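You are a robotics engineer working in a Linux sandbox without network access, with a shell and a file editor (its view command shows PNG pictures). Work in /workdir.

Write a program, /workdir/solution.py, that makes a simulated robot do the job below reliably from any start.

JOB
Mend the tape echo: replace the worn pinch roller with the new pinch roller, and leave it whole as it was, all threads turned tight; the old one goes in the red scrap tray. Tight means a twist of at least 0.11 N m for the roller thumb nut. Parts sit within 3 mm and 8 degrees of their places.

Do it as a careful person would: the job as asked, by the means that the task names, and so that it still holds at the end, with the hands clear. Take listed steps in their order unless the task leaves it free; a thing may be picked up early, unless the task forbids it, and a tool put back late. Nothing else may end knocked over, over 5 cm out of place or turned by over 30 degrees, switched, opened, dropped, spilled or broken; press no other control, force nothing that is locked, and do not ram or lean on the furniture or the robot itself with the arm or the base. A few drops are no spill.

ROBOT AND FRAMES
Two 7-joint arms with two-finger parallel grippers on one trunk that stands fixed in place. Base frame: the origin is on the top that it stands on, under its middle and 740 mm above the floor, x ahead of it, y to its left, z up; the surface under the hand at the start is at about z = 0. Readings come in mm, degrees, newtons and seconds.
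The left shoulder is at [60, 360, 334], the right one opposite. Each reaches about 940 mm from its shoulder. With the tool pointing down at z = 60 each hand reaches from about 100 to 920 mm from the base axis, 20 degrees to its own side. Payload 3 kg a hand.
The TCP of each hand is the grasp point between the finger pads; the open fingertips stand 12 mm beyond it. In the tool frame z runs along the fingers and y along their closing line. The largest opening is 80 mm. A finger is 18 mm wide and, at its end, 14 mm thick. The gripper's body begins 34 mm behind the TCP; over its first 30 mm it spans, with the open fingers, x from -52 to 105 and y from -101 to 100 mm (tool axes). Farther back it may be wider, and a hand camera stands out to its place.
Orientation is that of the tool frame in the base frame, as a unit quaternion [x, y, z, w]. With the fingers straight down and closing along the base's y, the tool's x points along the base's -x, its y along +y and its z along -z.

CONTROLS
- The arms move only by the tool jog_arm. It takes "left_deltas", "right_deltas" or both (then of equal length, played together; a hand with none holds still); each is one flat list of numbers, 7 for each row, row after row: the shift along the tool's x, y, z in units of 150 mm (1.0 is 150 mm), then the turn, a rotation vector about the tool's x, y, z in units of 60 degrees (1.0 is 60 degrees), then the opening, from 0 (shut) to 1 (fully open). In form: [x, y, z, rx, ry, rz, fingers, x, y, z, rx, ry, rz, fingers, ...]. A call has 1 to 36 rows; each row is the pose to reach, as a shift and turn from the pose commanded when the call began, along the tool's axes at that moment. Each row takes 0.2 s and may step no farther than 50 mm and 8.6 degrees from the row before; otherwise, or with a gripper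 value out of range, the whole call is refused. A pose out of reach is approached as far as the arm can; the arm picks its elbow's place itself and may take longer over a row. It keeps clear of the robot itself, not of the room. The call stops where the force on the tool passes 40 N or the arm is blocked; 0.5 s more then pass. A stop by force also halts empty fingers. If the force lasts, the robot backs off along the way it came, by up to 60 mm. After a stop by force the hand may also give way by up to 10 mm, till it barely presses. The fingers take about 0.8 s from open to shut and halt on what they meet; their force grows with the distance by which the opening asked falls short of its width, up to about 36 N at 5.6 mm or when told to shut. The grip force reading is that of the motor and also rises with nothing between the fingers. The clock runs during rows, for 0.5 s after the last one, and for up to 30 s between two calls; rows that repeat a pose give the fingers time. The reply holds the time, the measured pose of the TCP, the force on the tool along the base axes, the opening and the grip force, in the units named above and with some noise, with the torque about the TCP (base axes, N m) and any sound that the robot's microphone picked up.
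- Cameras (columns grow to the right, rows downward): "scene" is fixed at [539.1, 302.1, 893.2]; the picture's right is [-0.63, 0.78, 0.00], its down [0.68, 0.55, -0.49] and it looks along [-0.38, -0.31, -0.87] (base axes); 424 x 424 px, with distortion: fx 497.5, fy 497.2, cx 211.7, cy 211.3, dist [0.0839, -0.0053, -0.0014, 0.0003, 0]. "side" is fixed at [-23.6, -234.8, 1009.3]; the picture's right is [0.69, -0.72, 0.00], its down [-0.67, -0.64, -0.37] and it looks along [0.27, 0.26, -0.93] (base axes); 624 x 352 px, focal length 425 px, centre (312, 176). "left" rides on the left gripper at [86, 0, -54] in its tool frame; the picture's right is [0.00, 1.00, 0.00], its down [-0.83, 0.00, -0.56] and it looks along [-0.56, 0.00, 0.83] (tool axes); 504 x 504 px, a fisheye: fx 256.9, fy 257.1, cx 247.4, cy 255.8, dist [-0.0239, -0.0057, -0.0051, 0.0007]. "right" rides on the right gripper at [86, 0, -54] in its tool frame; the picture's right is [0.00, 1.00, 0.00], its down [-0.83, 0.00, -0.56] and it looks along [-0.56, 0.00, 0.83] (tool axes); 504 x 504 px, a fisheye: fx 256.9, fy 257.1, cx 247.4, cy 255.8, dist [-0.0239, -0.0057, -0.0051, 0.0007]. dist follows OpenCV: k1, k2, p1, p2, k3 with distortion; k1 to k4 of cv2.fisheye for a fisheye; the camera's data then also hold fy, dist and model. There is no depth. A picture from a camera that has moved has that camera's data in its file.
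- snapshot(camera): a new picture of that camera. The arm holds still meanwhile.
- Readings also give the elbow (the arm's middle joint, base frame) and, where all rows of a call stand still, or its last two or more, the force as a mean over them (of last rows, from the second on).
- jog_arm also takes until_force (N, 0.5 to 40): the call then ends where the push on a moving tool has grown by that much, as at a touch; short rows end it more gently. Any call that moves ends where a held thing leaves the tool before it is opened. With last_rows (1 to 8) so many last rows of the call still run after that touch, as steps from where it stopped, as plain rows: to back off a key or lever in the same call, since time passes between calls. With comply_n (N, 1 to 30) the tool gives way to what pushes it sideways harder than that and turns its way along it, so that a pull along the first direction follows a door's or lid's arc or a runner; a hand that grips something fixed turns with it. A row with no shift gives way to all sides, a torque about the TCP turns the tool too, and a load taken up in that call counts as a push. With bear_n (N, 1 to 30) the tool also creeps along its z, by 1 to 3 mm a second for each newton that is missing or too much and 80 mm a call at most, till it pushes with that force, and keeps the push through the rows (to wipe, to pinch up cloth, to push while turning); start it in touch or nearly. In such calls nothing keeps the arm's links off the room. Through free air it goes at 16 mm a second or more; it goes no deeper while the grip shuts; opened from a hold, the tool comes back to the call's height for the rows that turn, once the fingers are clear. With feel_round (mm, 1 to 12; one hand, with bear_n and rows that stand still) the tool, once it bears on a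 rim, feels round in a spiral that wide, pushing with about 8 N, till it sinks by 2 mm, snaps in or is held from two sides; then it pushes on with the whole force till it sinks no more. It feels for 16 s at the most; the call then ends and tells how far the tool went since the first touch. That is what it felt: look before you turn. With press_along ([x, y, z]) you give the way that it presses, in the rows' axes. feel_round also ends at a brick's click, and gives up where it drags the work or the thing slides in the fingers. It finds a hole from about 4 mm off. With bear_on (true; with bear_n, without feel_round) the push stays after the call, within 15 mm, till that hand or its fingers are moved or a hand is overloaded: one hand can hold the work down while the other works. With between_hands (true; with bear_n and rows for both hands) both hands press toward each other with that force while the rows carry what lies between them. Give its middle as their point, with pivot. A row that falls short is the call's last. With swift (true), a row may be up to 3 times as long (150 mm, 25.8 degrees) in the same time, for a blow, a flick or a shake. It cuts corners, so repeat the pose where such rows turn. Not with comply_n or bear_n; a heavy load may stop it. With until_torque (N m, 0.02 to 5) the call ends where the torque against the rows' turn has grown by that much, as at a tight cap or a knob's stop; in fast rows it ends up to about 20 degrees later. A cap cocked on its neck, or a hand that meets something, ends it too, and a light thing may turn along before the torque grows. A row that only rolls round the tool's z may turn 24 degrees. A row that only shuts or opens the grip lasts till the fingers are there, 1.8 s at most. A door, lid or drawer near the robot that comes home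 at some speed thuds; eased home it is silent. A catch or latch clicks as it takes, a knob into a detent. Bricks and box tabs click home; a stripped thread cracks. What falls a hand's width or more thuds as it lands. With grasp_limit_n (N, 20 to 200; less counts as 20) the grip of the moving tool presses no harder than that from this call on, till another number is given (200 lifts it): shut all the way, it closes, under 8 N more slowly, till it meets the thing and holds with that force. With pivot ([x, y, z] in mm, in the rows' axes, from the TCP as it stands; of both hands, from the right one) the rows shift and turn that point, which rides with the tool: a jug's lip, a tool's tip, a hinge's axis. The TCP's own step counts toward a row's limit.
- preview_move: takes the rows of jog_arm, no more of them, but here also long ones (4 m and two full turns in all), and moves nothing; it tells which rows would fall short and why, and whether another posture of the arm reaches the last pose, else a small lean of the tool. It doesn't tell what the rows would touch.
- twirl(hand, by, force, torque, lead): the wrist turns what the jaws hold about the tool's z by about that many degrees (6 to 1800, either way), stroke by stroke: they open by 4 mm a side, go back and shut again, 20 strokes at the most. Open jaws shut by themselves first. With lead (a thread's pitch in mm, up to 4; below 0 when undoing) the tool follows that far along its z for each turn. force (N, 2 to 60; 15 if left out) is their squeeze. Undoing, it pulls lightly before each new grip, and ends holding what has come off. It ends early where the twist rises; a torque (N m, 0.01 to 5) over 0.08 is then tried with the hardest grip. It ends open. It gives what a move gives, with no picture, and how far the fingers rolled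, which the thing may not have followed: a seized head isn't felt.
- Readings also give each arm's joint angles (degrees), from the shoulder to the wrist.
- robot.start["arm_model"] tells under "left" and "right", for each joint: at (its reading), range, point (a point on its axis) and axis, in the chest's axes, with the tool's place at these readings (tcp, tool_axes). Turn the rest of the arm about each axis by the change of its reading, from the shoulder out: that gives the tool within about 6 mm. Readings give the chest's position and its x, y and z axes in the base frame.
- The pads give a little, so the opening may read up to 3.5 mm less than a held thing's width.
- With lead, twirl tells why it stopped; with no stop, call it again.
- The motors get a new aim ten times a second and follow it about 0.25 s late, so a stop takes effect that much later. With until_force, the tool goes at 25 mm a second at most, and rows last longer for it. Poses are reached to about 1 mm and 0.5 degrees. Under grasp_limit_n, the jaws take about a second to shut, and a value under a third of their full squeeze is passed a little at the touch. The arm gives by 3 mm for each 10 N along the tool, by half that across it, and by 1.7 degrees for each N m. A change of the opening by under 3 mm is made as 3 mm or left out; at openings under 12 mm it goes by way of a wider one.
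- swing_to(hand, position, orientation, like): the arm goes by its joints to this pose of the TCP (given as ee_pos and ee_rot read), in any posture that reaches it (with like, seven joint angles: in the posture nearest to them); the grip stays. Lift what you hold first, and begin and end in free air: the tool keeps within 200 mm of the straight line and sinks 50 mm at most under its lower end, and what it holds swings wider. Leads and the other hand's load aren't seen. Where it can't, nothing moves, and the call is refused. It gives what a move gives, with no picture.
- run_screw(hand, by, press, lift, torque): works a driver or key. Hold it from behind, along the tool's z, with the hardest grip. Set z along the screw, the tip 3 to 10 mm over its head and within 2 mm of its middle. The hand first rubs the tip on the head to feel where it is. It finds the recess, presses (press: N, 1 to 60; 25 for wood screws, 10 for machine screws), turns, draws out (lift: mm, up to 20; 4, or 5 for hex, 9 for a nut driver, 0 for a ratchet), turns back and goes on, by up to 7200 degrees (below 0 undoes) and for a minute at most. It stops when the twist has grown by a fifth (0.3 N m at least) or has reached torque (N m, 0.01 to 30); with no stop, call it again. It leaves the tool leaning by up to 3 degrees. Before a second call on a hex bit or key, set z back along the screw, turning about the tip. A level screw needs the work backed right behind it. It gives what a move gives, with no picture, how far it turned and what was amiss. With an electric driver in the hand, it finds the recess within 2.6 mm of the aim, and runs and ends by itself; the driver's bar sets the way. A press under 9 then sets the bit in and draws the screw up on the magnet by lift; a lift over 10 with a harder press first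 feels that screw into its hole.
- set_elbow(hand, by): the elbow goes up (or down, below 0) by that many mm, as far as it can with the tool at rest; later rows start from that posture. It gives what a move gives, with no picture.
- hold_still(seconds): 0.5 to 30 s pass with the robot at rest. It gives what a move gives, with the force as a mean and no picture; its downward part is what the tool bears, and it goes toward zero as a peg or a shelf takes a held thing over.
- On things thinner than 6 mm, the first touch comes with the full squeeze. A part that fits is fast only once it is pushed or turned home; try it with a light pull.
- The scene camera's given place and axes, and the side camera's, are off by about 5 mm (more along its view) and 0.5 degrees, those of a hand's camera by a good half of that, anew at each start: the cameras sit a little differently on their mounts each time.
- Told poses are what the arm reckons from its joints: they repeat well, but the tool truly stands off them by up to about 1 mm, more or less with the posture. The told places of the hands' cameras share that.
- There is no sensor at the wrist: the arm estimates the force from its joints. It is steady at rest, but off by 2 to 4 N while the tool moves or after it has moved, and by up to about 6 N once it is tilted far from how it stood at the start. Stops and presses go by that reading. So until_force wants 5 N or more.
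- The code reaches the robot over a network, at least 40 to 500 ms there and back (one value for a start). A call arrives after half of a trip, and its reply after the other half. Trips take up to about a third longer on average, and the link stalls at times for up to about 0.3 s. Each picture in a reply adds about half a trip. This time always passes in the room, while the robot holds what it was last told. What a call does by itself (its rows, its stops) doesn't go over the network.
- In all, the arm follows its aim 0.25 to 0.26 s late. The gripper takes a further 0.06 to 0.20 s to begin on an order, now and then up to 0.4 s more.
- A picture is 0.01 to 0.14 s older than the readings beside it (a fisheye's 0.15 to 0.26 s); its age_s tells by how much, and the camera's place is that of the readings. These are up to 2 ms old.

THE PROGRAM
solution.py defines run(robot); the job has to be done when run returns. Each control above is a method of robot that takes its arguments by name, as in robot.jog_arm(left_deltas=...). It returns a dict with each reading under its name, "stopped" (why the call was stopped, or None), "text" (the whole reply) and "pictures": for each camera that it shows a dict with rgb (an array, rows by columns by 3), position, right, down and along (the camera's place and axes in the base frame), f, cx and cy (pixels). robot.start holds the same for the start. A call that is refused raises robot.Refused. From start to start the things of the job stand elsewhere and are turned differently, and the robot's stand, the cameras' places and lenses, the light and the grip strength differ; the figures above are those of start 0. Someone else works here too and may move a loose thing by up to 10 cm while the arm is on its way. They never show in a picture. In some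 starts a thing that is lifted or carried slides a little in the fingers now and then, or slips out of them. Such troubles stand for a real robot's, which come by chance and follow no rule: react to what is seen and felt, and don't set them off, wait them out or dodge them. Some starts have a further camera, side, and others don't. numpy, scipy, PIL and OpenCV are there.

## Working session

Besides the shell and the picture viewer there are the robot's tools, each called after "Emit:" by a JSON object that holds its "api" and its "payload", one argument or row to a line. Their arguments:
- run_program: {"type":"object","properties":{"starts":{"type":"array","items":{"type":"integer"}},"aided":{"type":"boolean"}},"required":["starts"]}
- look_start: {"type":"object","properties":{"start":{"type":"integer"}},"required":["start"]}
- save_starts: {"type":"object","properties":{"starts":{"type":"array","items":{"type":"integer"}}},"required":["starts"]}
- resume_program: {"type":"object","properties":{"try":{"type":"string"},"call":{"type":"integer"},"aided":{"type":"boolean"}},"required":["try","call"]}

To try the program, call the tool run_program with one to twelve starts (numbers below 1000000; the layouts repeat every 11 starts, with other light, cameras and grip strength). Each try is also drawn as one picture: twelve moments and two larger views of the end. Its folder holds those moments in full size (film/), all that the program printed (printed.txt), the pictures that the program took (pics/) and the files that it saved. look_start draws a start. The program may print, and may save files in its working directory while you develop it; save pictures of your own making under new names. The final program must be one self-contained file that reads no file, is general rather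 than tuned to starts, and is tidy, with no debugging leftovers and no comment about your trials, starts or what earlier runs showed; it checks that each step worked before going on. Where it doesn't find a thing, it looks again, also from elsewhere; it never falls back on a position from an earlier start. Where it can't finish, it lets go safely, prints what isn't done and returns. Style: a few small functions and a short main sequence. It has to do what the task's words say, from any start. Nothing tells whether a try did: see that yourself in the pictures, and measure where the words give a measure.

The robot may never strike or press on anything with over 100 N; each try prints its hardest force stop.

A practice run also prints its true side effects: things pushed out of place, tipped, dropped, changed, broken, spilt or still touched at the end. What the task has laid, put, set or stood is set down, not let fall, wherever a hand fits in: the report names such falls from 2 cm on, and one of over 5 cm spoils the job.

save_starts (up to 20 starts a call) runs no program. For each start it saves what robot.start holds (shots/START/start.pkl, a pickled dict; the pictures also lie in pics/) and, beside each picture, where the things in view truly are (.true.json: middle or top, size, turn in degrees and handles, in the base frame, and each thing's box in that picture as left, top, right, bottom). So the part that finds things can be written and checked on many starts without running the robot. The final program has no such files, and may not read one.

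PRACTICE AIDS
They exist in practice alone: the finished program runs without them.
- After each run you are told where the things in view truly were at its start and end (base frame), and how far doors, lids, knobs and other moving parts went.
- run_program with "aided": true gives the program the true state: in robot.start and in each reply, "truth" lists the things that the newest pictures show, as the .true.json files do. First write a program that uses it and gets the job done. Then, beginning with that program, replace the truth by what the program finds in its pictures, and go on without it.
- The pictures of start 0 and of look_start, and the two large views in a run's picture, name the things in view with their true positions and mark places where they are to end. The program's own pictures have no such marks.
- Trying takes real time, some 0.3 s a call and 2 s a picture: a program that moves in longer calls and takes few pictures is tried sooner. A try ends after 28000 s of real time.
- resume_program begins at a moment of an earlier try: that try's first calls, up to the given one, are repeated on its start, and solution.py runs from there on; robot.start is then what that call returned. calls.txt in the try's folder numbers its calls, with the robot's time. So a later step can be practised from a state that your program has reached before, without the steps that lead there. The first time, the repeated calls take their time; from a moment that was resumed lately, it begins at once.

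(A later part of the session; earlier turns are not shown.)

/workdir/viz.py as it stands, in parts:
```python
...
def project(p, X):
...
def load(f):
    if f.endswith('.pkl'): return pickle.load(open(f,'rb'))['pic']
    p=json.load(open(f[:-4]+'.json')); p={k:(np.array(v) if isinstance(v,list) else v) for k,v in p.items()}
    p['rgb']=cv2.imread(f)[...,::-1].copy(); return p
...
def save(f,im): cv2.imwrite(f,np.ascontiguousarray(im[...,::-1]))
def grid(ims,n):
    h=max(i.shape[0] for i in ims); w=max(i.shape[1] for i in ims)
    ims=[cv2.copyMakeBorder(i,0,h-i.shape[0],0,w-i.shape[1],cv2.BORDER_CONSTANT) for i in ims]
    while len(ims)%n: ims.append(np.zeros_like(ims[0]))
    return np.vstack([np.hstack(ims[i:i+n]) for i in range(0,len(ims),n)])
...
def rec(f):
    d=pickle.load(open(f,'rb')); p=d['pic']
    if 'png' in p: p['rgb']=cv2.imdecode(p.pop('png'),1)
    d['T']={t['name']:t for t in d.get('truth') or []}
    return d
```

```bash
cd /workdir; sed -n 44,84p runs/012_start43/log.txt | cut -c1-300; echo ...; sed -n 150,175p runs/012_start43/log.txt | cut -c1-300
```

```text
33 preview {'left_deltas': 22} ok
34 t51 take>travel jog_a l {'left_deltas': 1} [ 294.1 -165.   170.2] y-13.1 p0.2 op 35.4 g 0.0 F [1.3, -0.3, -0.5] q [ 92  19 -27 122  12  42  44]  
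35 t52 take>travel jog_a l {'left_deltas': 4} [ 294.  -165.1  166.4] y12.1 p-0.1 op 35.4 g 0.1 F [-0.7, 1.3, 1.5] q [ 97  21 -32 121  16  43  67]  
36 t53 take>travel>lower jog_a l {'left_deltas': 1, 'until_force': 12} [ 293.9 -165.2  166.4] y12.1 p-0.1 op 35.4 g 0.1 F [-0.6, 1.5, 1.5] q [ 97  21 -31 121  16  42  67]  
37 snap left take>find ('find', 'hood', array([ 294., -165.,   62.,   22.]), array([ 288.4, -167.2,   22. ]))
38 t54 take jog_a l {'left_deltas': 1} [ 293.8 -165.1  166.3] y12.1 p0.1 op 35.4 g 0.1 F [-0.3, 1.3, 1.4] q [ 97  20 -32 122  16  42  67]  
39 t56 take>lower jog_a l {'left_deltas': 6, 'until_force': 12} [ 294.5 -164.5  137. ] y12.1 p0.1 op 35.4 g 0.0 F [1.1, -0.9, 0.5] q [ 95  24 -29 122  18  39  66]  
40 t57 take>grip jog_a l {'left_deltas': 2} [ 294.6 -164.8  137.1] y12.1 p0.1 op 21.4 g 28.1 F [1.7, -2.1, 0.6] q [ 95  24 -29 122  18  39  66]  
41 preview {'left_deltas': 16} ok
42 t59 put>set_down>travel jog_a l {'left_deltas': 5} [ 294.7 -164.7  191.1] y12.1 p-0.1 op 0.0 g 21.9 F [-0.1, -0.3, 0.5] q [ 97  18 -32 121  13  45  69] {'heard': 'pop'} stopped in row 5 (left hand): the held thing left the tool; the commanded pose is now the measured one
      T hood [294.0, -165.0, 102.0] yaw -68.0 tilt 0 [63.0, 140.0]
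43 t60 let_go>grip jog_a l {'left_deltas': 2} [ 294.8 -164.5  191.6] y12.1 p-0.1 op 36.1 g 0.1 F [-0.5, -0.3, 0.6] q [ 97  18 -32 121  13  45  69]  
44 t61 let_go jog_a l {'left_deltas': 3} [ 293.9 -164.2  220.6] y12.1 p0.1 op 36.1 g 0.0 F [-1.3, -0.8, 1.0] q [ 97  14 -32 120  10  48  71]  
45 t62 let_go>lift_elbow set_e l {'by': 300} [ 294.2 -164.6  221.3] y12.1 p0.1 op 36.1 g 0.0 F [-0.8, -0.8, 1.3] q [ 97  14 -32 120  10  48  71]  
46 snap left find ('find', 'hood', array([ 294.7, -164.7,    0. ,   22. ]), array([ 288.4, -167.2,   22. ]))
47 preview {'left_deltas': 23} ok
48 t63 take>travel jog_a l {'left_deltas': 1} [ 294.3 -164.7  221.2] y12.1 p-0.1 op 36.1 g 0.0 F [-0.9, -1.0, 0.8] q [ 97  14 -32 120  10  49  71]  
49 t65 take>travel jog_a l {'left_deltas': 3} [ 294.8 -164.5  167.3] y12.1 p0.1 op 36.1 g 0.0 F [-1.0, 1.5, 1.2] q [ 95  20 -30 122  14  42  68]  
50 t65 take>travel>lower jog_a l {'left_deltas': 1, 'until_force': 12} [ 293.9 -165.3  168.7] y12.1 p0.1 op 36.1 g 0.0 F [-1.1, 1.2, 0.8] q [ 95  20 -30 122  14  42  68]  
51 snap left take>find ('find', 'hood', array([ 294., -165.,   63.,   22.]), array([ 288.4, -167.2,   22. ]))
52 t66 take jog_a l {'left_deltas': 1} [ 293.9 -165.2  168.5] y12.1 p0.1 op 36.1 g 0.0 F [-1.0, 1.3, 0.8] q [ 95  20 -30 122  14  42  68]  
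53 t68 take>lower jog_a l {'left_deltas': 7, 'until_force': 12} [ 294.  -164.9  137.4] y12.1 p0.1 op 36.1 g 0.0 F [0.8, -0.6, 0.6] q [ 93  23 -27 122  17  38  66]  
54 t69 take>grip jog_a l {'left_deltas': 2} [ 293.9 -165.1  138.5] y12.1 p-0.4 op 21.4 g 28.3 F [2.0, -1.0, 2.7] q [ 93  23 -27 122  17  39  66]  
55 preview {'left_deltas': 16} ok
56 t72 put>set_down>travel jog_a l {'left_deltas': 5} [ 294.  -165.   194.5] y12.0 p-0.3 op 0.0 g 22.0 F [2.1, -0.3, 0.2] q [ 96  17 -31 121  13  45  69]  stopped in row 5 (left hand): the held thing left the tool; the commanded pose is now the measured one
57 t73 let_go>grip jog_a l {'left_deltas': 2} [ 294.3 -164.6  194.8] y12.0 p-0.3 op 36.1 g 0.1 F [1.7, -0.4, 0.2] q [ 96  17 -31 121  13  46  69]  
58 t74 let_go jog_a l {'left_deltas': 3} [ 293.7 -164.6  224.8] y12.0 p-0.3 op 36.1 g 0.0 F [1.3, -0.6, 0.5] q [ 97  14 -32 120  10  49  71]  
59 t75 let_go>lift_elbow set_e l {'by': 300} [ 293.8 -164.6  224.4] y12.0 p-0.3 op 36.1 g 0.1 F [1.3, -0.5, 0.5] q [ 97  14 -32 120  10  49  71]  
60 snap left find ('find', 'hood', array([ 294., -165.,    0.,   22.]), array([ 288.4, -167.2,   22. ]))
61 preview {'left_deltas': 23} ok
62 t77 take>travel jog_a l {'left_deltas': 1} [ 293.8 -164.6  224.5] y12.0 p-0.3 op 36.1 g 0.0 F [1.3, -0.6, 0.5] q [ 97  14 -32 120  10  49  71]  
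63 t78 take>travel jog_a l {'left_deltas': 3} [ 294.5 -164.8  167.6] y11.9 p-0.1 op 36.1 g 0.0 F [0.3, -1.2, 0.5] q [ 94  20 -29 122  14  42  68]  
64 t79 take>travel>lower jog_a l {'left_deltas': 1, 'until_force': 12} [ 293.7 -165.7  168.3] y11.9 p-0.1 op 36.1 g 0.1 F [0.3, -1.5, 0.7] q [ 95  20 -29 122  14  42  68]  
65 snap left take>find ('find', 'hood', array([ 294., -165.,   63.,   22.]), array([ 288.4, -167.2,   22. ]))
66 t80 take jog_a l {'left_deltas': 1} [ 294.2 -165.   168.2] y12.0 p0.3 op 36.1 g 0.0 F [0.2, -1.7, 0.6] q [ 95  20 -29 122  14  42  68]  
67 t82 take>lower jog_a l {'left_deltas': 7, 'until_force': 12} [ 294.3 -165.6  137.9] y11.9 p0.2 op 36.1 g 0.1 F [-0.8, 0.6, 1.7] q [ 93  24 -27 121  16  39  67]  
68 t83 take>grip jog_a l {'left_deltas': 2} [ 294.  -165.4  137.9] y11.9 p0.0 op 21.4 g 28.0 F [-0.5, 1.4, 2.2] q [ 93  23 -27 122  17  39  66]  
      T hood [294.0, -165.0, 102.0] yaw -68.0 tilt 0 [63.0, 141.0]
69 preview {'left_deltas': 16} ok
      T hood [294.0, -165.0, 102.0] yaw -68.0 tilt 0 [63.0, 140.0]
70 t85 put>set_down>travel jog_a l {'left_deltas': 5} [ 294.2 -165.1  202.4] y11.9 p0.0 op 21.4 g 27.9 F [0.6, 0.4, 0.2] q [ 97  16 -32 120  12  46  70]  
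...
117 t325 let_go>lift_elbow set_e l {'by': 300} [341.4 -65.4 108.2] y-119.8 p-0.1 op 40.5 g 0.0 F [-0.7, 0.7, 2.3] q [ 53  16   3 136  -2  28 -62]  
118 snap left find ('find', 'washer', array([341.6, -64.9,  72. ,  22. ]), array([ 289., -167.,   22.]))
119 preview {'left_deltas': 22} ok
120 t326 take>travel jog_a l {'left_deltas': 3} [340.8 -65.4 144.4] y-119.8 p-0.1 op 51.3 g 0.1 F [1.0, -0.3, 1.9] q [ 53  11   4 136  -2  33 -62]  
121 t328 take>travel jog_a l {'left_deltas': 6} [ 287.9 -167.6  145.3] y-131.8 p0.1 op 51.3 g 0.0 F [0.1, 1.3, 1.2] q [ 58  20   9 122  -5  38 -62]  
122 t330 take>travel>lower jog_a l {'left_deltas': 6, 'until_force': 12} [ 289.3 -167.4  120. ] y-132.2 p0.1 op 51.3 g 0.0 F [-0.3, 0.7, 1.9] q [ 58  23   9 122  -6  35 -62]  
123 snap left take>find ('find', 'worn roller', array([ 288.4, -167.2,   76. ,   22. ]), array([ 289., -167.,   22.]))
124 t331 take jog_a l {'left_deltas': 1} [ 289.3 -167.4  120.2] y-132.2 p0.1 op 51.3 g 0.1 F [-0.3, 0.7, 1.9] q [ 58  23   9 122  -6  35 -62]  
125 t333 take>lower jog_a l {'left_deltas': 7, 'until_force': 12} [ 288.5 -166.4   89.7] y-131.9 p-0.1 op 51.3 g 0.1 F [-0.4, 0.7, 1.7] q [ 60  26   6 122  -6  32 -61]  
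126 t335 take>grip jog_a l {'left_deltas': 2} [ 288.6 -166.6   89.9] y-131.9 p-0.1 op 36.8 g 28.5 F [-0.3, 0.6, 2.0] q [ 60  26   6 122  -6  32 -61]  
127 preview {'left_deltas': 12} ok
128 t336 put>set_down>travel jog_a l {'left_deltas': 4} [ 288.7 -166.5  138.7] y-131.9 p-0.1 op 36.8 g 28.4 F [0.5, 0.4, -1.1] q [ 59  21   8 122  -5  37 -62]  
      T worn roller [289.0, -167.0, 133.0] yaw -68.0 tilt 0 [125.0, 141.0]
129 t338 put>set_down>travel jog_a l {'left_deltas': 9} [310.2 -29.4 107.4] y-132.0 p-0.0 op 0.0 g 21.5 F [1.0, 1.2, 1.7] q [ 50  11   7 145  -3  24 -72]  stopped in row 8 (left hand): the held thing left the tool; the commanded pose is now the measured one
      T worn roller [301.0, -66.0, 77.0] yaw -71.0 tilt 24 [62.0, 92.0]
130 t339 let_go>grip jog_a l {'left_deltas': 2} [310.3 -29.6 107.4] y-132.0 p0.0 op 50.8 g 0.1 F [1.2, 1.1, 1.7] q [ 50  11   7 145  -3  24 -72]  
131 t341 let_go jog_a l {'left_deltas': 3} [309.9 -28.9 137.2] y-132.0 p-0.0 op 50.8 g 0.2 F [1.2, 0.4, 0.1] q [ 49   6   8 145  -2  29 -73]  
132 t342 let_go>lift_elbow set_e l {'by': 300} [310.  -29.  137.5] y-132.0 p-0.0 op 50.8 g 0.1 F [1.2, 0.4, 0.2] q [ 49   6   8 145  -2  29 -73]  
133 snap left find ('find', 'worn roller', array([310.2, -29.4,   0. ,  22. ]), array([ 289., -167.,   22.]))
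134 t343 clear_hands>grip jog_a l {'left_deltas': 2} [310.  -29.1 137.4] y-131.9 p-0.2 op 55.9 g 0.1 F [1.4, 0.6, 0.2] q [ 49   6   8 144  -2  30 -73]  
135 t344 clear_hands>rest jog_a l {'left_deltas': 6} [311.2 -29.4 340.2] y-131.9 p-0.1 op 55.9 g 0.1 F [-1.4, -0.2, 0.8] q [ 48 -15   8 133   2  62 -77]  
136 t347 clear_hands>rest swing l {'position': [340, np.float64(390.1), 620], 'orientation': [0, 1, 0, 0], 'like': [0, -42, 0, 112, 0, 110, 0]} [339.9 390.  620.1] y0.2 p0.1 op 55.9 g 0.0 F [-0.5, 0.8, 1.6] q [  0 -41  -3 112  -2 108  -3]  
137 t348 clear_hands>grip jog_a r {'right_deltas': 2} [ 339.9 -390.3  620.3] y-0.1 p-0.2 op 55.9 g 0.1 F [0.1, 0.4, -0.8] q [ -1 -41  -3 112  -2 109  -3]  
138 t349 clear_hands>rest jog_a r {'right_deltas': 1} [ 339.9 -390.3  620.3] y-0.1 p-0.2 op 55.9 g 0.1 F [0.2, 0.4, -1.1] q [ -1 -41  -3 112  -2 109  -3]  
139 t350 clear_hands>rest swing r {'position': [340, np.float64(-389.9), 620], 'orientation': [0, 1, 0, 0], 'like': [0, -42, 0, 112, 0, 110, 0]} [ 339.9 -390.3  620.3] y-0.1 p-0.2 op 55.9 g 0.1 F [0.1, 0.4, -0.9] q [ -1 -41  -3 112  -2 109  -3]  
```

```bash
cd /workdir; sed -n 204,226p runs/012_start36/log.txt | cut -c1-280; echo; sed -n 120,140p runs/012_start45/log.txt | cut -c1-280; echo;  sed -n 50,72p runs/012_start44/log.txt | cut -c1-280
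```

```text
152 t412 take>travel jog_a l {'left_deltas': 22} [367.5 100.  293.6] y2.7 p-0.1 op 51.3 g 0.1 F [1.7, 0.3, -0.2] q [  7 -27  32 148  17  56  30]  
153 t415 take>travel jog_a l {'left_deltas': 12} [382.4 -58.3 143.6] y4.0 p-0.2 op 51.3 g 0.0 F [0.4, -0.2, -0.4] q [ 10  19  41 131 -20  37  71]  
154 t417 take>travel>lower jog_a l {'left_deltas': 6, 'until_force': 12} [382.9 -58.9 115.8] y3.9 p0.2 op 51.3 g 0.1 F [1.1, -0.1, -0.4] q [ 13  22  38 131 -25  34  74]  
155 snap left take>find ('find', 'new roller', array([383., -59.,  72.,   0.]), array([ 237., -144.,  -29.]))
156 t418 take jog_a l {'left_deltas': 1} [383.  -58.9 115.8] y3.9 p0.2 op 51.3 g 0.2 F [1.0, 0.0, -0.1] q [ 13  22  38 131 -25  34  74]  
157 t420 take>lower jog_a l {'left_deltas': 6, 'until_force': 12} [383.2 -58.8  86.5] y3.9 p-0.3 op 51.3 g 0.0 F [1.3, 0.1, -0.1] q [ 16  27  34 130 -29  31  76]  
158 t422 take>grip jog_a l {'left_deltas': 2} [383.2 -58.8  86.6] y3.9 p-0.3 op 36.3 g 36.8 F [1.4, 0.0, -0.1] q [ 16  27  34 130 -29  31  76]  
159 preview {'left_deltas': 12} ok
160 t423 put>slide_on>travel jog_a l {'left_deltas': 1} [382.8 -58.3  99.4] y3.9 p-0.3 op 36.3 g 36.9 F [1.4, 0.3, -1.7] q [ 15  25  36 130 -27  32  75]  
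      T new roller [383.0, -59.0, 93.0] yaw -55.0 tilt 0 [85.0, 101.0]
161 t424 put>slide_on>travel jog_a l {'left_deltas': 9} [323.3 -93.7 108.6] y0.7 p0.1 op 0.0 g 29.2 F [0.6, 0.2, -0.7] q [ 20  23  38 131 -27  33  79]  stopped in row 4 (left hand): the held thing left the tool; the commanded pose is now the measured one
      T new roller [355.0, -76.0, 80.0] yaw -57.0 tilt 0 [72.0, 88.0]
162 t425 let_go>grip jog_a l {'left_deltas': 2} [323.6 -93.6 108.5] y0.7 p0.1 op 51.5 g 0.0 F [0.6, 0.6, -0.7] q [ 20  23  38 131 -27  33  79]  
163 t427 let_go jog_a l {'left_deltas': 4} [323.6 -93.6 139. ] y0.7 p0.1 op 51.5 g 0.0 F [1.0, 0.0, -0.8] q [ 17  19  41 132 -22  36  76]  
164 t428 let_go>lift_elbow set_e l {'by': 300} [323.6 -93.5 138.8] y0.7 p0.1 op 51.5 g 0.1 F [1.6, 0.5, -0.5] q [ 32  16  27 132 -13  34  70]  
165 snap left find ('find', 'new roller', array([323.3, -93.7,   0. , -29. ]), array([ 237., -144.,  -29.]))
166 preview {'left_deltas': 20} ok
167 t430 take>travel jog_a l {'left_deltas': 1} [323.4 -93.4 144.6] y0.7 p0.1 op 51.5 g 0.2 F [1.1, 0.6, 0.1] q [ 32  15  28 132 -12  35  69]  
168 t432 take>travel jog_a l {'left_deltas': 7} [354.7 -76.2 145. ] y-48.2 p0.3 op 51.5 g 0.1 F [0.9, 0.0, -1.3] q [ 21  16  34 132 -15  35  19]  
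169 t434 take>travel>lower jog_a l {'left_deltas': 6, 'until_force': 12} [354.8 -76.6 116.3] y-48.0 p0.0 op 51.5 g 0.0 F [0.6, -0.8, -2.3] q [ 24  20  31 132 -20  32  22]  
170 snap left take>find ('find', 'new roller', array([355., -76.,  72.,   0.]), array([ 237., -144.,  -29.]))
171 t435 take jog_a l {'left_deltas': 1} [354.9 -76.4 116.5] y-48.0 p0.0 op 51.5 g 0.1 F [0.5, -0.8, -2.4] q [ 24  20  31 132 -20  32  22]  
172 t437 take>lower jog_a l {'left_deltas': 7, 'until_force': 12} [355.1 -75.7  86. ] y-48.0 p-0.3 op 51.5 g 0.1 F [1.8, 0.2, -1.0] q [ 26  24  28 131 -23  29  24]  

91 t325 take>travel jog_a r {'right_deltas': 6} [242.3 -46.2 145.1] y-140.1 p-0.3 op 50.5 g 0.1 F [1.3, -2.5, 0.1] q [  42  -10   20  163    7   26 -165]  
92 t327 take>travel>lower jog_a r {'right_deltas': 6, 'until_force': 12} [242.7 -45.7 119.7] y-140.0 p-0.3 op 50.5 g 0.1 F [1.0, -1.2, 0.3] q [  41   -4   20  163    4   21 -163]  
93 snap right take>find ('find', 'worn roller', array([242.2, -45.7,  76. ,  16. ]), array([242., -45.,  16.]))
94 t329 take jog_a r {'right_deltas': 1} [242.  -44.4 119.8] y-140.0 p0.5 op 50.5 g 0.1 F [1.3, -1.3, 0.0] q [  41   -4   20  162    4   22 -163]  
95 t331 take>lower jog_a r {'right_deltas': 6, 'until_force': 12} [241.6 -45.4  90.5] y-140.0 p-0.2 op 50.5 g 0.1 F [1.2, -0.2, 1.3] q [  40    2   20  163   -3   15 -158]  
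96 t333 take>grip jog_a r {'right_deltas': 2} [241.6 -45.4  90.2] y-140.0 p-0.2 op 36.5 g 42.2 F [0.3, -0.4, 1.6] q [  40    2   20  163   -4   15 -158]  
      T worn roller [242.0, -45.0, 84.0] yaw -75.0 tilt 0 [76.0, 92.0]
97 preview {'right_deltas': 26} ok
98 t336 put>set_down>travel jog_a r {'right_deltas': 4} [242.2 -45.3 138.1] y-140.0 p-0.2 op 0.0 g 31.5 F [1.2, -0.6, -0.8] q [  41   -8   20  163    7   25 -165]  stopped in row 4 (right hand): the held thing left the tool; the commanded pose is now the measured one
      T worn roller [243.0, -45.0, 84.0] yaw -78.0 tilt 0 [76.0, 92.0]
99 t337 let_go>grip jog_a r {'right_deltas': 2} [242.3 -45.3 137.8] y-140.0 p-0.2 op 51.3 g 0.2 F [1.2, -0.5, -0.8] q [  41   -8   20  163    7   25 -165]  
100 t338 let_go jog_a r {'right_deltas': 3} [242.1 -45.8 168.3] y-140.0 p-0.2 op 51.3 g 0.0 F [0.7, -0.5, -0.7] q [  43  -14   19  162    9   31 -166]  
101 t340 let_go>lift_elbow set_e r {'by': 300} [242.1 -45.8 168.1] y-140.0 p-0.2 op 51.3 g 0.0 F [0.8, -0.6, -0.8] q [  43  -14   19  162    9   31 -166]  
102 snap right find ('find', 'worn roller', array([242.2, -45.3,   0. ,   0. ]), array([242., -45.,  16.]))
103 preview {'right_deltas': 32} ok
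104 t342 take>travel jog_a r {'right_deltas': 1} [242.2 -45.8 168.1] y-140.0 p-0.2 op 51.3 g 0.1 F [0.7, -0.6, -0.7] q [  43  -14   19  162    9   31 -166]  
105 t344 take>travel jog_a r {'right_deltas': 3} [243.2 -44.2 145.2] y-140.0 p-0.2 op 51.3 g 0.1 F [0.1, -1.1, -0.4] q [  42  -10   20  163    7   26 -165]  
106 t346 take>travel>lower jog_a r {'right_deltas': 6, 'until_force': 12} [242.3 -45.  119.9] y-140.0 p0.2 op 51.3 g 0.0 F [0.7, -1.1, -0.9] q [  41   -4   20  163    5   21 -164]  
107 snap right take>find ('find', 'worn roller', array([243., -45.,  76.,   0.]), array([242., -45.,  16.]))
108 t348 take jog_a r {'right_deltas': 1} [243.5 -44.8 120.2] y-140.0 p0.2 op 51.3 g 0.1 F [-0.2, -0.7, -0.4] q [  41   -4   20  163    5   21 -164]  
109 t350 take>lower jog_a r {'right_deltas': 7, 'until_force': 12} [242.8 -44.7  89.6] y-140.0 p-0.2 op 51.3 g 0.1 F [-0.3, -1.1, 0.2] q [  40    3   19  162   -4   15 -157]  

39 t66 take>lower jog_a l {'left_deltas': 7, 'until_force': 12} [ 180.6 -136.2  137.2] y-0.1 p0.0 op 35.6 g 0.0 F [-0.8, 0.6, 0.4] q [ 31  17  44 135 -21  34  91]  
40 t68 take>grip jog_a l {'left_deltas': 2} [ 180.6 -135.9  136.8] y-0.0 p-0.0 op 21.3 g 42.8 F [-0.7, 1.2, 0.0] q [ 31  17  43 135 -21  34  91]  
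41 preview {'left_deltas': 21} ok
42 t70 put>set_down>travel jog_a l {'left_deltas': 5} [ 180.7 -135.9  194.1] y-0.0 p0.0 op 0.0 g 33.0 F [-1.6, -1.1, 0.4] q [ 27   8  49 134 -10  41  83] {'heard': 'pop'} stopped in row 5 (left hand): the held thing left the tool; the commanded pose is now the measured one
      T hood [181.0, -136.0, 102.0] yaw -102.0 tilt 0 [63.0, 140.0]
43 t71 let_go>grip jog_a l {'left_deltas': 2} [ 180.2 -136.1  193.8] y-0.1 p-0.0 op 35.9 g 0.0 F [-1.5, -1.1, -0.7] q [ 27   8  49 134 -10  41  83]  
44 t73 let_go jog_a l {'left_deltas': 3} [ 180.2 -136.1  223.8] y-0.1 p0.0 op 35.9 g 0.1 F [-0.5, -1.1, 0.1] q [ 26   3  51 133  -4  45  79]  
45 t74 let_go>lift_elbow set_e l {'by': 300} [ 180.1 -136.1  223.7] y-0.1 p-0.0 op 35.9 g 0.0 F [-0.4, -1.2, 0.1] q [ 26   3  51 133  -4  45  79]  
46 snap left find ('find', 'hood', array([ 180.7, -135.9,    0. ,  -12. ]), array([ 175.1, -134.8,  -12. ]))
47 preview {'left_deltas': 28} ok
48 t76 take>travel jog_a l {'left_deltas': 1} [ 180.1 -136.1  223.7] y-0.1 p-0.0 op 35.9 g 0.0 F [-0.4, -1.1, 0.1] q [ 26   3  51 133  -4  45  79]  
49 t78 take>travel jog_a l {'left_deltas': 3} [ 181.2 -135.7  168.4] y-0.1 p-0.0 op 35.9 g 0.1 F [1.9, -0.2, 0.1] q [ 29  12  47 135 -15  38  87]  
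50 t79 take>travel>lower jog_a l {'left_deltas': 1, 'until_force': 12} [ 181.5 -135.6  168.7] y-0.1 p-0.0 op 35.9 g 0.0 F [1.9, -0.2, 0.0] q [ 29  12  47 135 -15  38  86]  
51 snap left take>find ('find', 'hood', array([ 181., -136.,   63.,  -12.]), array([ 175.1, -134.8,  -12. ]))
52 t80 take jog_a l {'left_deltas': 1} [ 181.5 -135.7  167.5] y-0.1 p-0.0 op 35.9 g 0.1 F [1.2, -0.9, 0.0] q [ 29  12  47 135 -15  38  87]  
53 t82 take>lower jog_a l {'left_deltas': 6, 'until_force': 12} [ 181.5 -136.4  138.4] y0.5 p-0.1 op 35.9 g 0.0 F [0.1, -1.6, 0.5] q [ 32  17  43 135 -21  34  91]  
54 t84 take>grip jog_a l {'left_deltas': 2} [ 181.5 -136.4  138.5] y0.5 p-0.1 op 21.3 g 43.2 F [0.1, -1.7, 0.7] q [ 32  17  43 135 -21  34  91]  
      T hood [181.0, -137.0, 102.0] yaw -102.0 tilt 0 [63.0, 141.0]
55 preview {'left_deltas': 21} ok
56 t87 put>set_down>travel jog_a l {'left_deltas': 5} [ 180.8 -136.6  202.4] y0.5 p-0.1 op 21.3 g 43.0 F [1.0, -0.4, -0.3] q [ 27   7  49 134  -8  42  82]  
      T hood [180.0, -137.0, 166.0] yaw -102.0 tilt 0 [127.0, 205.0]
57 t91 put>set_down>travel jog_a l {'left_deltas': 17} [ 434.7 -270.8  103.4] y0.5 p-0.0 op 21.3 g 43.0 F [-1.5, 0.4, -1.3] q [ 38  53  29  78 -28  56  74]  
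      T hood [434.0, -271.0, 67.0] yaw -102.0 tilt 0 [28.0, 105.0]
```

```bash
cd /workdir; sed -n 300,316p runs/012_start39/log.txt | cut -c1-280; echo ...; sed -n 358,374p runs/012_start39/log.txt | cut -c1-280; echo ...; sed -n 405,480p runs/012_start39/log.txt | cut -c1-250
```

```text
222 t698 put>snap_on>travel jog_a l {'left_deltas': 1} [186.9 -47.6 202.7] y179.8 p-0.1 op 21.3 g 37.1 F [1.3, 1.8, 0.1] q [-43  20 114 149 -27  42 -88]  
      T hood [187.0, -48.0, 167.0] yaw -100.0 tilt 0 [128.0, 205.0]
223 t701 put>snap_on>travel>lower jog_a l {'left_deltas': 10, 'until_force': 12} [186.8 -47.3 157.4] y-179.7 p0.0 op 21.3 g 36.9 F [0.2, -1.1, -0.4] q [-30   9 101 151 -17  32 -95]  
      T hood [187.0, -47.0, 121.0] yaw -100.0 tilt 0 [83.0, 160.0]
224 t702 put>snap_on jog_a l {'left_deltas': 1} [186.6 -48.3 151.2] y-179.7 p0.0 op 21.3 g 36.9 F [-1.3, 0.7, 0.6] q [-26   6  97 151 -11  30 -99]  
      T hood [187.0, -48.0, 115.0] yaw -100.0 tilt 0 [76.0, 153.0]
225 t704 put>snap_on>lower jog_a l {'left_deltas': 3, 'until_force': 6} [187.  -48.1 138.4] y-179.7 p-0.1 op 21.3 g 37.4 F [-0.2, 0.4, 3.3] q [ -7   6  77 151 -13  28 -97]  stopped in row 3 (left hand): the force on the tool changed by as much as was asked; the commanded pose now
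      T hood [187.0, -48.0, 102.0] yaw -100.0 tilt 0 [63.0, 141.0]
226 t705 put>snap_on>lower jog_a l {'left_deltas': 1, 'until_force': 6} [186.9 -48.1 138.4] y-179.5 p-0.1 op 21.3 g 37.3 F [-0.1, 1.6, 1.7] q [ -6   6  77 151 -14  28 -97]  stopped in row 1 (left hand): the force on the tool changed by as much as was asked; the commanded pose now
227 t707 put>snap_on>press jog_a l {'left_deltas': 8, 'bear_n': 30, 'comply_n': 3} [186.8 -47.7 133.9] y-179.7 p0.0 op 21.3 g 36.4 F [1.1, 4.7, 34.4] q [ -4   8  74 151 -16  27 -96] {'heard': 'snap'} 
      T hood [187.0, -48.0, 101.0] yaw -100.0 tilt 0 [62.0, 139.0]
228 t708 put>snap_on>press jog_a l {'left_deltas': 2} [182.9 -44.3 134. ] y179.7 p0.2 op 21.3 g 36.7 F [-2.9, -15.3, -18.3] q [ -6   7  77 152 -14  27 -98]  
      T echo [211.0, 16.0, 55.0] yaw -101.0 tilt 0 [0.0, 110.0]
      T new roller [177.0, -43.0, 84.0] yaw 170.0 tilt 0 [76.0, 92.0]
      T hood [183.0, -44.0, 101.0] yaw -101.0 tilt 0 [62.0, 139.0]
229 t710 let_go>grip jog_a l {'left_deltas': 2} [182.9 -44.4 134. ] y179.7 p0.2 op 36.1 g 0.1 F [0.0, 1.7, 0.6] q [ -6   7  77 152 -14  27 -97]  
230 t712 let_go jog_a l {'left_deltas': 3} [185.1 -43.4 165.6] y-179.8 p0.3 op 36.1 g 0.0 F [1.3, -0.4, -0.5] q [-36  11 106 151 -19  34 -93]  
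...
      T hood [186.0, -48.0, 117.0] yaw -98.0 tilt 1 [78.0, 157.0]
258 t748 put>snap_on>lower jog_a l {'left_deltas': 3, 'until_force': 6} [187.1 -47.5 139.1] y-179.2 p-0.2 op 21.3 g 37.0 F [2.0, 1.9, -1.5] q [ -36   -3  110  151    6   28 -111]  stopped in row 3 (left hand): the force on the tool changed by as much as was asked; the commanded p
      T hood [186.0, -47.0, 106.0] yaw -98.0 tilt 1 [67.0, 146.0]
259 t749 put>snap_on>lower jog_a l {'left_deltas': 1, 'until_force': 6} [187.5 -48.3 139.4] y-179.1 p-0.3 op 21.3 g 37.0 F [0.7, 1.0, -0.9] q [ -36   -3  110  151    6   28 -111]  stopped in row 1 (left hand): the force on the tool changed by as much as was asked; the commanded p
      T hood [187.0, -48.0, 106.0] yaw -98.0 tilt 1 [67.0, 146.0]
260 t752 put>snap_on>press jog_a l {'left_deltas': 8, 'bear_n': 30, 'comply_n': 3} [190.5 -48.9 137.6] y-178.3 p1.2 op 21.3 g 37.0 F [2.7, 2.0, 29.4] q [ -38   -6  112  149   12   32 -115]  
      T hood [188.0, -48.0, 104.0] yaw -97.0 tilt 5 [62.0, 147.0]
261 t753 put>snap_on>press jog_a l {'left_deltas': 2} [188.8 -47.4 137.8] y-178.5 p1.1 op 21.3 g 36.4 F [7.2, -15.1, -11.5] q [ -37   -5  111  150   11   29 -114]  
      T echo [210.0, 17.0, 55.0] yaw -102.0 tilt 0 [0.0, 110.0]
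      T new roller [176.0, -42.0, 84.0] yaw 170.0 tilt 0 [76.0, 92.0]
      T hood [186.0, -47.0, 104.0] yaw -98.0 tilt 5 [62.0, 147.0]
262 t754 put>snap_on jog_a l {'left_deltas': 2} [185.7 -46.3 151.5] y-173.6 p0.3 op 21.3 g 37.3 F [-0.1, 1.4, -0.7] q [-36   4 108 152  -7  29 -96]  
      T echo [207.0, 20.0, 55.0] yaw -103.0 tilt 0 [0.0, 110.0]
      T new roller [172.0, -39.0, 84.0] yaw 169.0 tilt 0 [76.0, 92.0]
      T hood [183.0, -46.0, 118.0] yaw -96.0 tilt 6 [75.0, 160.0]
263 t755 put>snap_on>lower jog_a l {'left_deltas': 3, 'until_force': 6} [185.8 -46.9 141.8] y-174.0 p-0.1 op 21.3 g 36.8 F [0.1, -0.3, 0.5] q [ -32   -2  105  152    3   27 -103]  stopped in row 3 (left hand): the force on the tool changed by as much as was asked; the commanded p
      T hood [185.0, -46.0, 108.0] yaw -93.0 tilt 2 [68.0, 148.0]
...
279 t782 let_go>grip jog_a l {'left_deltas': 2} [ 315.  -330.2   73.8] y176.2 p0.1 op 36.4 g 0.0 F [1.7, -1.6, 1.1] q [ 42  61  40  76 -41  58 -95]  
      T hood [314.0, -330.0, 38.0] yaw -103.0 tilt 0 [0.0, 77.0]
280 t783 let_go jog_a l {'left_deltas': 3} [ 314.2 -330.2  103.6] y176.3 p0.1 op 36.4 g 0.1 F [0.7, 0.7, 1.0] q [ 41  58  41  76 -40  60 -95]  
281 t785 let_go>lift_elbow set_e l {'by': 300} [ 314.6 -330.4  103.8] y176.3 p0.2 op 36.4 g 0.0 F [0.2, 1.6, 1.0] q [  57   51   17   78  -16   54 -106]  
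282 snap left find ('find', 'hood', array([ 315., -330.,    0.,  -11.]), array([181., -47., -10.]))
283 preview {'left_deltas': 29} ok
284 t787 take>travel jog_a l {'left_deltas': 3} [ 314.6 -330.1  144.5] y176.2 p-0.0 op 36.4 g 0.0 F [0.0, 0.2, 0.1] q [  56   47   18   78  -16   57 -106]  
285 t788 take>travel jog_a l {'left_deltas': 1} [ 313.3 -330.2  144.8] y176.2 p-0.0 op 36.4 g 0.1 F [1.2, 1.3, 0.6] q [  56   47   18   78  -16   57 -106]  
286 t790 take>travel>lower jog_a l {'left_deltas': 8, 'until_force': 12} [ 314.2 -330.   105. ] y175.8 p0.1 op 36.4 g 0.1 F [-0.1, 2.1, 1.7] q [  57   50   18   78  -17   54 -106]  
287 snap left take>find ('find', 'hood', array([ 314., -330.,    0.,  -13.]), array([181., -47., -10.]))
288 t792 take jog_a l {'left_deltas': 1} [ 314.2 -330.   105.2] y175.8 p0.1 op 36.4 g 0.1 F [0.1, 2.2, 1.4] q [  57   50   18   78  -17   54 -106]  
289 t794 take>lower jog_a l {'left_deltas': 7, 'until_force': 12} [ 314.4 -329.9   75.1] y176.1 p-0.3 op 36.4 g 0.0 F [1.1, 0.7, 0.3] q [  57   53   17   78  -18   52 -105]  
290 t795 take>grip jog_a l {'left_deltas': 2} [ 314.3 -329.9   75.2] y176.1 p-0.3 op 21.3 g 36.8 F [1.4, 0.7, 0.8] q [  57   53   17   78  -18   52 -105]  
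291 preview {'left_deltas': 22} ok
292 t797 put>snap_on>travel jog_a l {'left_deltas': 2} [ 313.7 -329.7  103.1] y176.1 p-0.3 op 21.8 g 0.2 F [0.5, 1.2, 0.4] q [  57   51   18   78  -17   54 -105]  
      T hood [311.0, -338.0, 44.0] yaw -100.0 tilt 4 [2.0, 86.0]
293 t798 put>snap_on>travel jog_a l {'left_deltas': 19} [ 311.7 -325.4  103. ] y176.1 p-0.3 op 0.0 g 26.2 F [-0.9, 1.7, 0.2] q [  56   50   18   80  -18   53 -105]  stopped in row 1 (left hand): the held thing left the tool; the commanded pose is now
      T hood [314.0, -331.0, 38.0] yaw -100.0 tilt 0 [0.0, 77.0]
294 t799 let_go>grip jog_a l {'left_deltas': 2} [ 311.8 -325.2  102.7] y176.1 p-0.3 op 35.9 g 0.0 F [0.1, 1.6, -0.1] q [  56   50   18   80  -18   53 -105]  
295 t800 let_go jog_a l {'left_deltas': 3} [ 311.7 -324.7  132.8] y176.1 p-0.3 op 35.9 g 0.1 F [0.3, 0.4, 0.7] q [  56   47   19   80  -17   55 -105]  
296 t802 let_go>lift_elbow set_e l {'by': 300} [ 311.5 -324.9  132.8] y176.1 p-0.3 op 35.9 g 0.0 F [0.6, 0.1, -0.5] q [  67   45    3   81   -3   54 -112]  
297 snap left find ('find', 'hood', array([ 311.7, -325.4,    0. ,  -10. ]), array([181., -47., -10.]))
      T washer [171.0, -39.0, 96.0] yaw 136.0 tilt 0 [92.0, 100.0]
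      T thumb nut [171.0, -39.0, 107.0] yaw -77.0 tilt 0 [101.0, 113.0]
298 preview {'left_deltas': 29} ok
299 t804 take>travel jog_a l {'left_deltas': 1} [ 311.  -324.6  144.5] y176.1 p-0.3 op 35.9 g 0.1 F [0.5, 2.3, 1.6] q [  67   44    4   81   -3   55 -112]  
300 t805 take>travel jog_a l {'left_deltas': 2} [ 314.5 -331.4  145.3] y176.1 p-0.3 op 35.9 g 0.0 F [1.1, -0.1, 1.3] q [  67   46    4   78   -3   56 -112]  
301 t807 take>travel>lower jog_a l {'left_deltas': 9, 'until_force': 12} [ 314.5 -331.5  105.6] y176.1 p0.2 op 35.9 g 0.1 F [2.1, 0.9, 0.5] q [  67   49    4   78   -4   53 -112]  
302 snap left take>find ('find', 'hood', array([ 314., -331.,    0.,  -10.]), array([181., -47., -10.]))
303 t809 take jog_a l {'left_deltas': 1} [ 314.4 -331.5  105.6] y176.1 p0.2 op 35.9 g 0.1 F [2.3, 0.9, 0.5] q [  67   49    4   78   -4   53 -112]  
304 t811 take>lower jog_a l {'left_deltas': 7, 'until_force': 12} [ 314.2 -331.2   74.8] y176.1 p0.2 op 35.9 g 0.0 F [-0.2, 1.3, 1.7] q [  68   52    2   78   -2   50 -113]  
305 t812 take>grip jog_a l {'left_deltas': 2} [ 313.9 -331.1   74.7] y175.8 p-0.2 op 21.3 g 37.3 F [0.5, 1.7, 0.9] q [  68   52    2   78   -3   50 -113]  
      T hood [316.0, -331.0, 38.0] yaw -100.0 tilt 0 [0.0, 77.0]
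306 preview {'left_deltas': 22} ok
      T hood [315.0, -331.0, 38.0] yaw -100.0 tilt 0 [0.0, 77.0]
307 t814 put>snap_on>travel jog_a l {'left_deltas': 2} [ 313.8 -330.5  102.8] y175.8 p-0.1 op 21.3 g 36.3 F [-0.4, 0.5, -0.9] q [  68   49    3   78   -3   52 -113]  
      T hood [315.0, -331.0, 66.0] yaw -100.0 tilt 0 [28.0, 105.0]
308 t818 put>snap_on>travel jog_a l {'left_deltas': 20} [186.4 -47.9 202.5] y175.8 p-0.1 op 21.3 g 37.2 F [1.3, 0.0, 1.4] q [  66   -8    7  150    2   38 -112]  
      T hood [188.0, -48.0, 166.0] yaw -100.0 tilt 0 [128.0, 205.0]
309 t821 put>snap_on>travel>lower jog_a l {'left_deltas': 10, 'until_force': 12} [187.2 -48.5 163.8] y175.8 p-0.1 op 21.3 g 36.6 F [1.5, 0.1, 1.0] q [  65   -3    8  151    0   32 -112]  stopped in row 10 (left hand): the force on the tool changed by
      T new roller [171.0, -39.0, 84.0] yaw 167.0 tilt 0 [76.0, 92.0]
      T hood [188.0, -48.0, 128.0] yaw -101.0 tilt 3 [87.0, 169.0]
310 t822 put>snap_on>travel>lower jog_a l {'left_deltas': 2, 'until_force': 12} [186.4 -48.  157.6] y176.2 p0.3 op 21.3 g 37.2 F [-0.6, -0.6, -0.9] q [  65   -2    8  151    1   31 -112]  
      T hood [187.0, -47.0, 122.0] yaw -100.0 tilt 4 [81.0, 163.0]
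311 t823 put>snap_on jog_a l {'left_deltas': 1} [186.5 -47.8 151.7] y176.2 p0.3 op 21.3 g 37.4 F [1.0, 0.4, -0.4] q [  65   -1    8  151    1   30 -112]  
      T hood [187.0, -47.0, 116.0] yaw -100.0 tilt 4 [75.0, 157.0]
312 t825 put>snap_on>lower jog_a l {'left_deltas': 3, 'until_force': 6} [187.  -47.9 143. ] y175.6 p-0.2 op 21.3 g 37.1 F [0.3, -0.3, 0.5] q [  65    0    8  151    0   28 -111]  stopped in row 3 (left hand): the force on the tool changed by as much 
      T new roller [172.0, -39.0, 84.0] yaw 169.0 tilt 0 [76.0, 92.0]
      T hood [187.0, -47.0, 108.0] yaw -101.0 tilt 3 [66.0, 149.0]
313 t826 put>snap_on>lower jog_a l {'left_deltas': 2, 'until_force': 6} [187.  -48.1 142.2] y175.9 p-0.2 op 21.3 g 37.3 F [1.3, 0.3, 0.6] q [  65    1    8  151   -1   28 -111]  stopped in row 2 (left hand): the force on the tool changed by as much a
      T new roller [172.0, -39.0, 84.0] yaw 170.0 tilt 0 [76.0, 92.0]
      T hood [187.0, -47.0, 107.0] yaw -101.0 tilt 4 [65.0, 148.0]
314 t829 put>snap_on>press jog_a l {'left_deltas': 8, 'bear_n': 30, 'comply_n': 3} [187.8 -47.9 139.6] y176.8 p-1.1 op 21.3 g 36.9 F [1.6, 3.8, 28.5] q [  65    1    8  151   -3   28 -108]  
      T hood [188.0, -46.0, 105.0] yaw -100.0 tilt 5 [62.0, 148.0]
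315 t830 put>snap_on>press jog_a l {'left_deltas': 2} [188.5 -45.6 138.5] y176.9 p-0.9 op 21.3 g 36.7 F [5.6, 2.4, 9.1] q [  65    1    8  152   -2   28 -108]  
      T hood [188.0, -44.0, 104.0] yaw -99.0 tilt 5 [62.0, 146.0]
316 t831 put>snap_on jog_a l {'left_deltas': 2} [183.8 -47.3 148.3] y178.1 p0.4 op 21.3 g 36.8 F [1.3, 0.6, 0.2] q [  65   -1    8  152    1   28 -110]  
      T new roller [172.0, -39.0, 84.0] yaw 169.0 tilt 0 [76.0, 92.0]
      T hood [184.0, -47.0, 114.0] yaw -98.0 tilt 5 [72.0, 155.0]
317 t832 put>snap_on>lower jog_a l {'left_deltas': 3, 'until_force': 6} [185.4 -47.9 141.1] y178.1 p-0.0 op 21.3 g 36.8 F [0.8, 1.4, -1.0] q [  65    1    8  151    0   28 -109]  stopped in row 3 (left hand): the force on the tool changed by as much 
      T hood [186.0, -47.0, 107.0] yaw -98.0 tilt 4 [65.0, 148.0]
318 t834 put>snap_on>lower jog_a l {'left_deltas': 1, 'until_force': 6} [186.2 -47.9 140.8] y178.5 p-0.0 op 21.3 g 37.2 F [0.9, 0.3, -0.9] q [  64    1    8  151    0   28 -108]  stopped in row 1 (left hand): the force on the tool changed by as much 
      T hood [187.0, -47.0, 106.0] yaw -97.0 tilt 4 [65.0, 148.0]
319 t836 put>snap_on>press jog_a l {'left_deltas': 8, 'bear_n': 30, 'comply_n': 3} [186.5 -50.2 139.4] y178.7 p0.4 op 21.3 g 37.0 F [-0.8, 3.0, 30.9] q [  64    2    8  150   -1   30 -108]  
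      T hood [187.0, -48.0, 105.0] yaw -97.0 tilt 5 [62.0, 149.0]
320 t837 put>snap_on>press jog_a l {'left_deltas': 2} [185.8 -47.4 139.2] y178.7 p0.8 op 21.3 g 37.3 F [-0.2, 0.8, 7.5] q [  64    1    9  151    1   29 -109]  
      T hood [186.0, -46.0, 105.0] yaw -97.0 tilt 4 [63.0, 147.0]
321 t838 put>snap_on jog_a l {'left_deltas': 2} [187.  -46.8 147.3] y173.5 p-0.0 op 21.3 g 37.5 F [-0.2, 0.5, 0.2] q [  64    0    9  152    0   29 -114]  
      T hood [188.0, -46.0, 113.0] yaw -102.0 tilt 3 [72.0, 154.0]
322 t840 put>snap_on>lower jog_a l {'left_deltas': 3, 'until_force': 6} [186.5 -47.3 140.3] y173.6 p-0.0 op 21.3 g 37.1 F [-0.5, 1.2, 0.3] q [  64    1    9  152    0   28 -113]  stopped in row 3 (left hand): the force on the tool changed by as much 
      T hood [187.0, -46.0, 106.0] yaw -102.0 tilt 3 [65.0, 148.0]
323 t841 put>snap_on>lower jog_a l {'left_deltas': 1, 'until_force': 6} [186.2 -47.4 140.3] y173.3 p-0.3 op 21.3 g 37.4 F [0.0, -0.3, 1.6] q [  64    1    9  152   -1   28 -113]  stopped in row 1 (left hand): the force on the tool changed by as much 
      T new roller [172.0, -39.0, 84.0] yaw 168.0 tilt 0 [76.0, 92.0]
      T hood [187.0, -47.0, 106.0] yaw -102.0 tilt 3 [66.0, 147.0]
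324 t843 put>snap_on>press jog_a l {'left_deltas': 8, 'bear_n': 30, 'comply_n': 3} [186.6 -48.2 139.8] y173.6 p-0.2 op 21.3 g 37.3 F [-0.2, 0.6, 28.4] q [  64    1    9  151   -2   29 -112]  
      T hood [187.0, -47.0, 106.0] yaw -102.0 tilt 3 [64.0, 148.0]
```

```bash
cd /workdir; cat > tmp/index.py <<'EOF'
import sys; sys.path.insert(0,'/workdir')
import viz,glob,pickle,numpy as np,os
N={'green roller hood': 'hood', 'roller thumb nut': 'thumb nut', 'white roller washer': 'washer', 'worn pinch roller': 'worn roller', 'new pinch roller': 'new roller', 'red scrap tray inside': 'tray', 'tape echo': 'echo', 'tape echo leaflet': 'leaflet'}
old=pickle.load(open('/workdir/tmp/index.pkl','rb')) if os.path.exists('/workdir/tmp/index.pkl') else []
have={r['f'] for r in old}
for f in sorted(glob.glob('/workdir/runs/01[0-9]_*/p[0-9]*.pkl')+glob.glob('/workdir/runs/0[2-9][0-9]_*/p[0-9]*.pkl')):
    if f in have: continue
    d=pickle.load(open(f,'rb'))
    old.append(dict(f=f,run=f.split('/')[-2],who=d['who'],side=d['side'],note=d['note'],last=d['last'],T={N.get(t['name'],t['name']):t for t in d.get('truth') or []},pos=np.array(d['pic']['position'])))
pickle.dump(old,open('/workdir/tmp/index.pkl','wb')); print(len(old))
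EOF
python tmp/index.py; python - <<'EOF'
import sys; sys.path.insert(0,'/workdir')
import viz,pickle,numpy as np,cv2
I=pickle.load(open('/workdir/tmp/index.pkl','rb'))
print(I[10]['T']); print(viz.rec(I[10]['f'])['pic'].keys())
rows=[]
runs=sorted({r['run'] for r in I if r['run'].startswith('012')})
for run in runs:
    row=[]
    for name,z in (('thumb nut',101),('washer',92),('worn roller',76),('thumb nut',72),('washer',72),('new roller',0),('new roller',76),('worn roller',4)):
        c=[r for r in I if r['run']==run and r['note'] and r['note'][0]=='find' and r['note'][1]==name and name in r['T'] and abs(r['T'][name]['foot_top_z'][0]-z)<2]
        if not c: row.append(np.zeros((128,128,3),np.uint8)); continue
        p=viz.rec(c[0]['f'])['pic']; u,v=viz.project(p,c[0]['T'][name]['centre']).astype(int)
        im=cv2.copyMakeBorder(p['rgb'],64,64,64,64,0)[v:v+128,u:u+128]; row.append(im)
    rows+=row
viz.save('/workdir/tmp/a.png',viz.grid(rows,8))
EOF
```

```text
776
{'echo': {'name': 'tape echo', 'centre': [210.0, -76.0, 55.0], 'size': [280.0, 202.0, 110.0], 'yaw': -102.0, 'tilt': 0, 'foot_top_z': [0.0, 110.0]}, 'new roller': {'name': 'new pinch roller', 'centre': [260.0, -285.0, 8.0], 'size': [37.0, 37.0, 16.0], 'yaw': 143.0, 'tilt': 0, 'foot_top_z': [0.0, 16.0]}, 'washer': {'name': 'white roller washer', 'centre': [175.0, -135.0, 96.0], 'size': [26.0, 26.0, 8.0], 'yaw': -102.0, 'tilt': 0, 'foot_top_z': [92.0, 100.0]}, 'thumb nut': {'name': 'roller thumb nut', 'centre': [264.0, -139.0, 78.0], 'size': [24.0, 24.0, 12.0], 'yaw': -96.0, 'tilt': 0, 'foot_top_z': [72.0, 84.0]}, 'hood': {'name': 'green roller hood', 'centre': [435.0, -270.0, 38.0], 'size': [91.0, 75.0, 77.0], 'yaw': -102.0, 'tilt': 0, 'foot_top_z': [0.0, 77.0]}, 'worn roller': {'name': 'worn pinch roller',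 'centre': [175.0, -135.0, 84.0], 'size': [37.0, 37.0, 16.0], 'yaw': -102.0, 'tilt': 0, 'foot_top_z': [76.0, 92.0]}, 'tray': {'name': 'red scrap tray inside', 'top': [310.0, 207.0, 4.0], 'size': [96.0, 96.0], 'yaw': -76.0}, 'leaflet': {'name': 'tape echo leaflet', 'centre': [529.0, 24.0, 133.0], 'size': [420.0, 193.0, 265.0], 'yaw': -91.0, 'tilt': 0, 'foot_top_z': [0.0, 265.0]}, 'red scrap tray': {'name': 'red scrap tray', 'centre': [310.0, 207.0, 18.0], 'size': [110.0, 110.0, 35.0], 'yaw': -76.0, 'tilt': 0, 'foot_top_z': [0.0, 35.0]}, 'enamel mug': {'name': 'enamel mug', 'centre': [350.0, -550.0, 40.0], 'size': [118.0, 86.0, 80.0], 'yaw': -102.0, 'tilt': 0, 'foot_top_z': [0.0, 80.0], 'handles': [[338.0, -606.0, 51.0]]}, 'duct tape': {'name': 'duct tape', 'centre': [520.0, -480.0, 24.0], 'size': [115.0, 115.0, 48.0], 'yaw': -105.0, 'tilt': 0, 'foot_top_z': [0.0, 48.0]}}
dict_keys(['position', 'right', 'down', 'along', 'f', 'cx', 'cy', 'fy', 'dist', 'model', 'age_s', 'rgb'])
```

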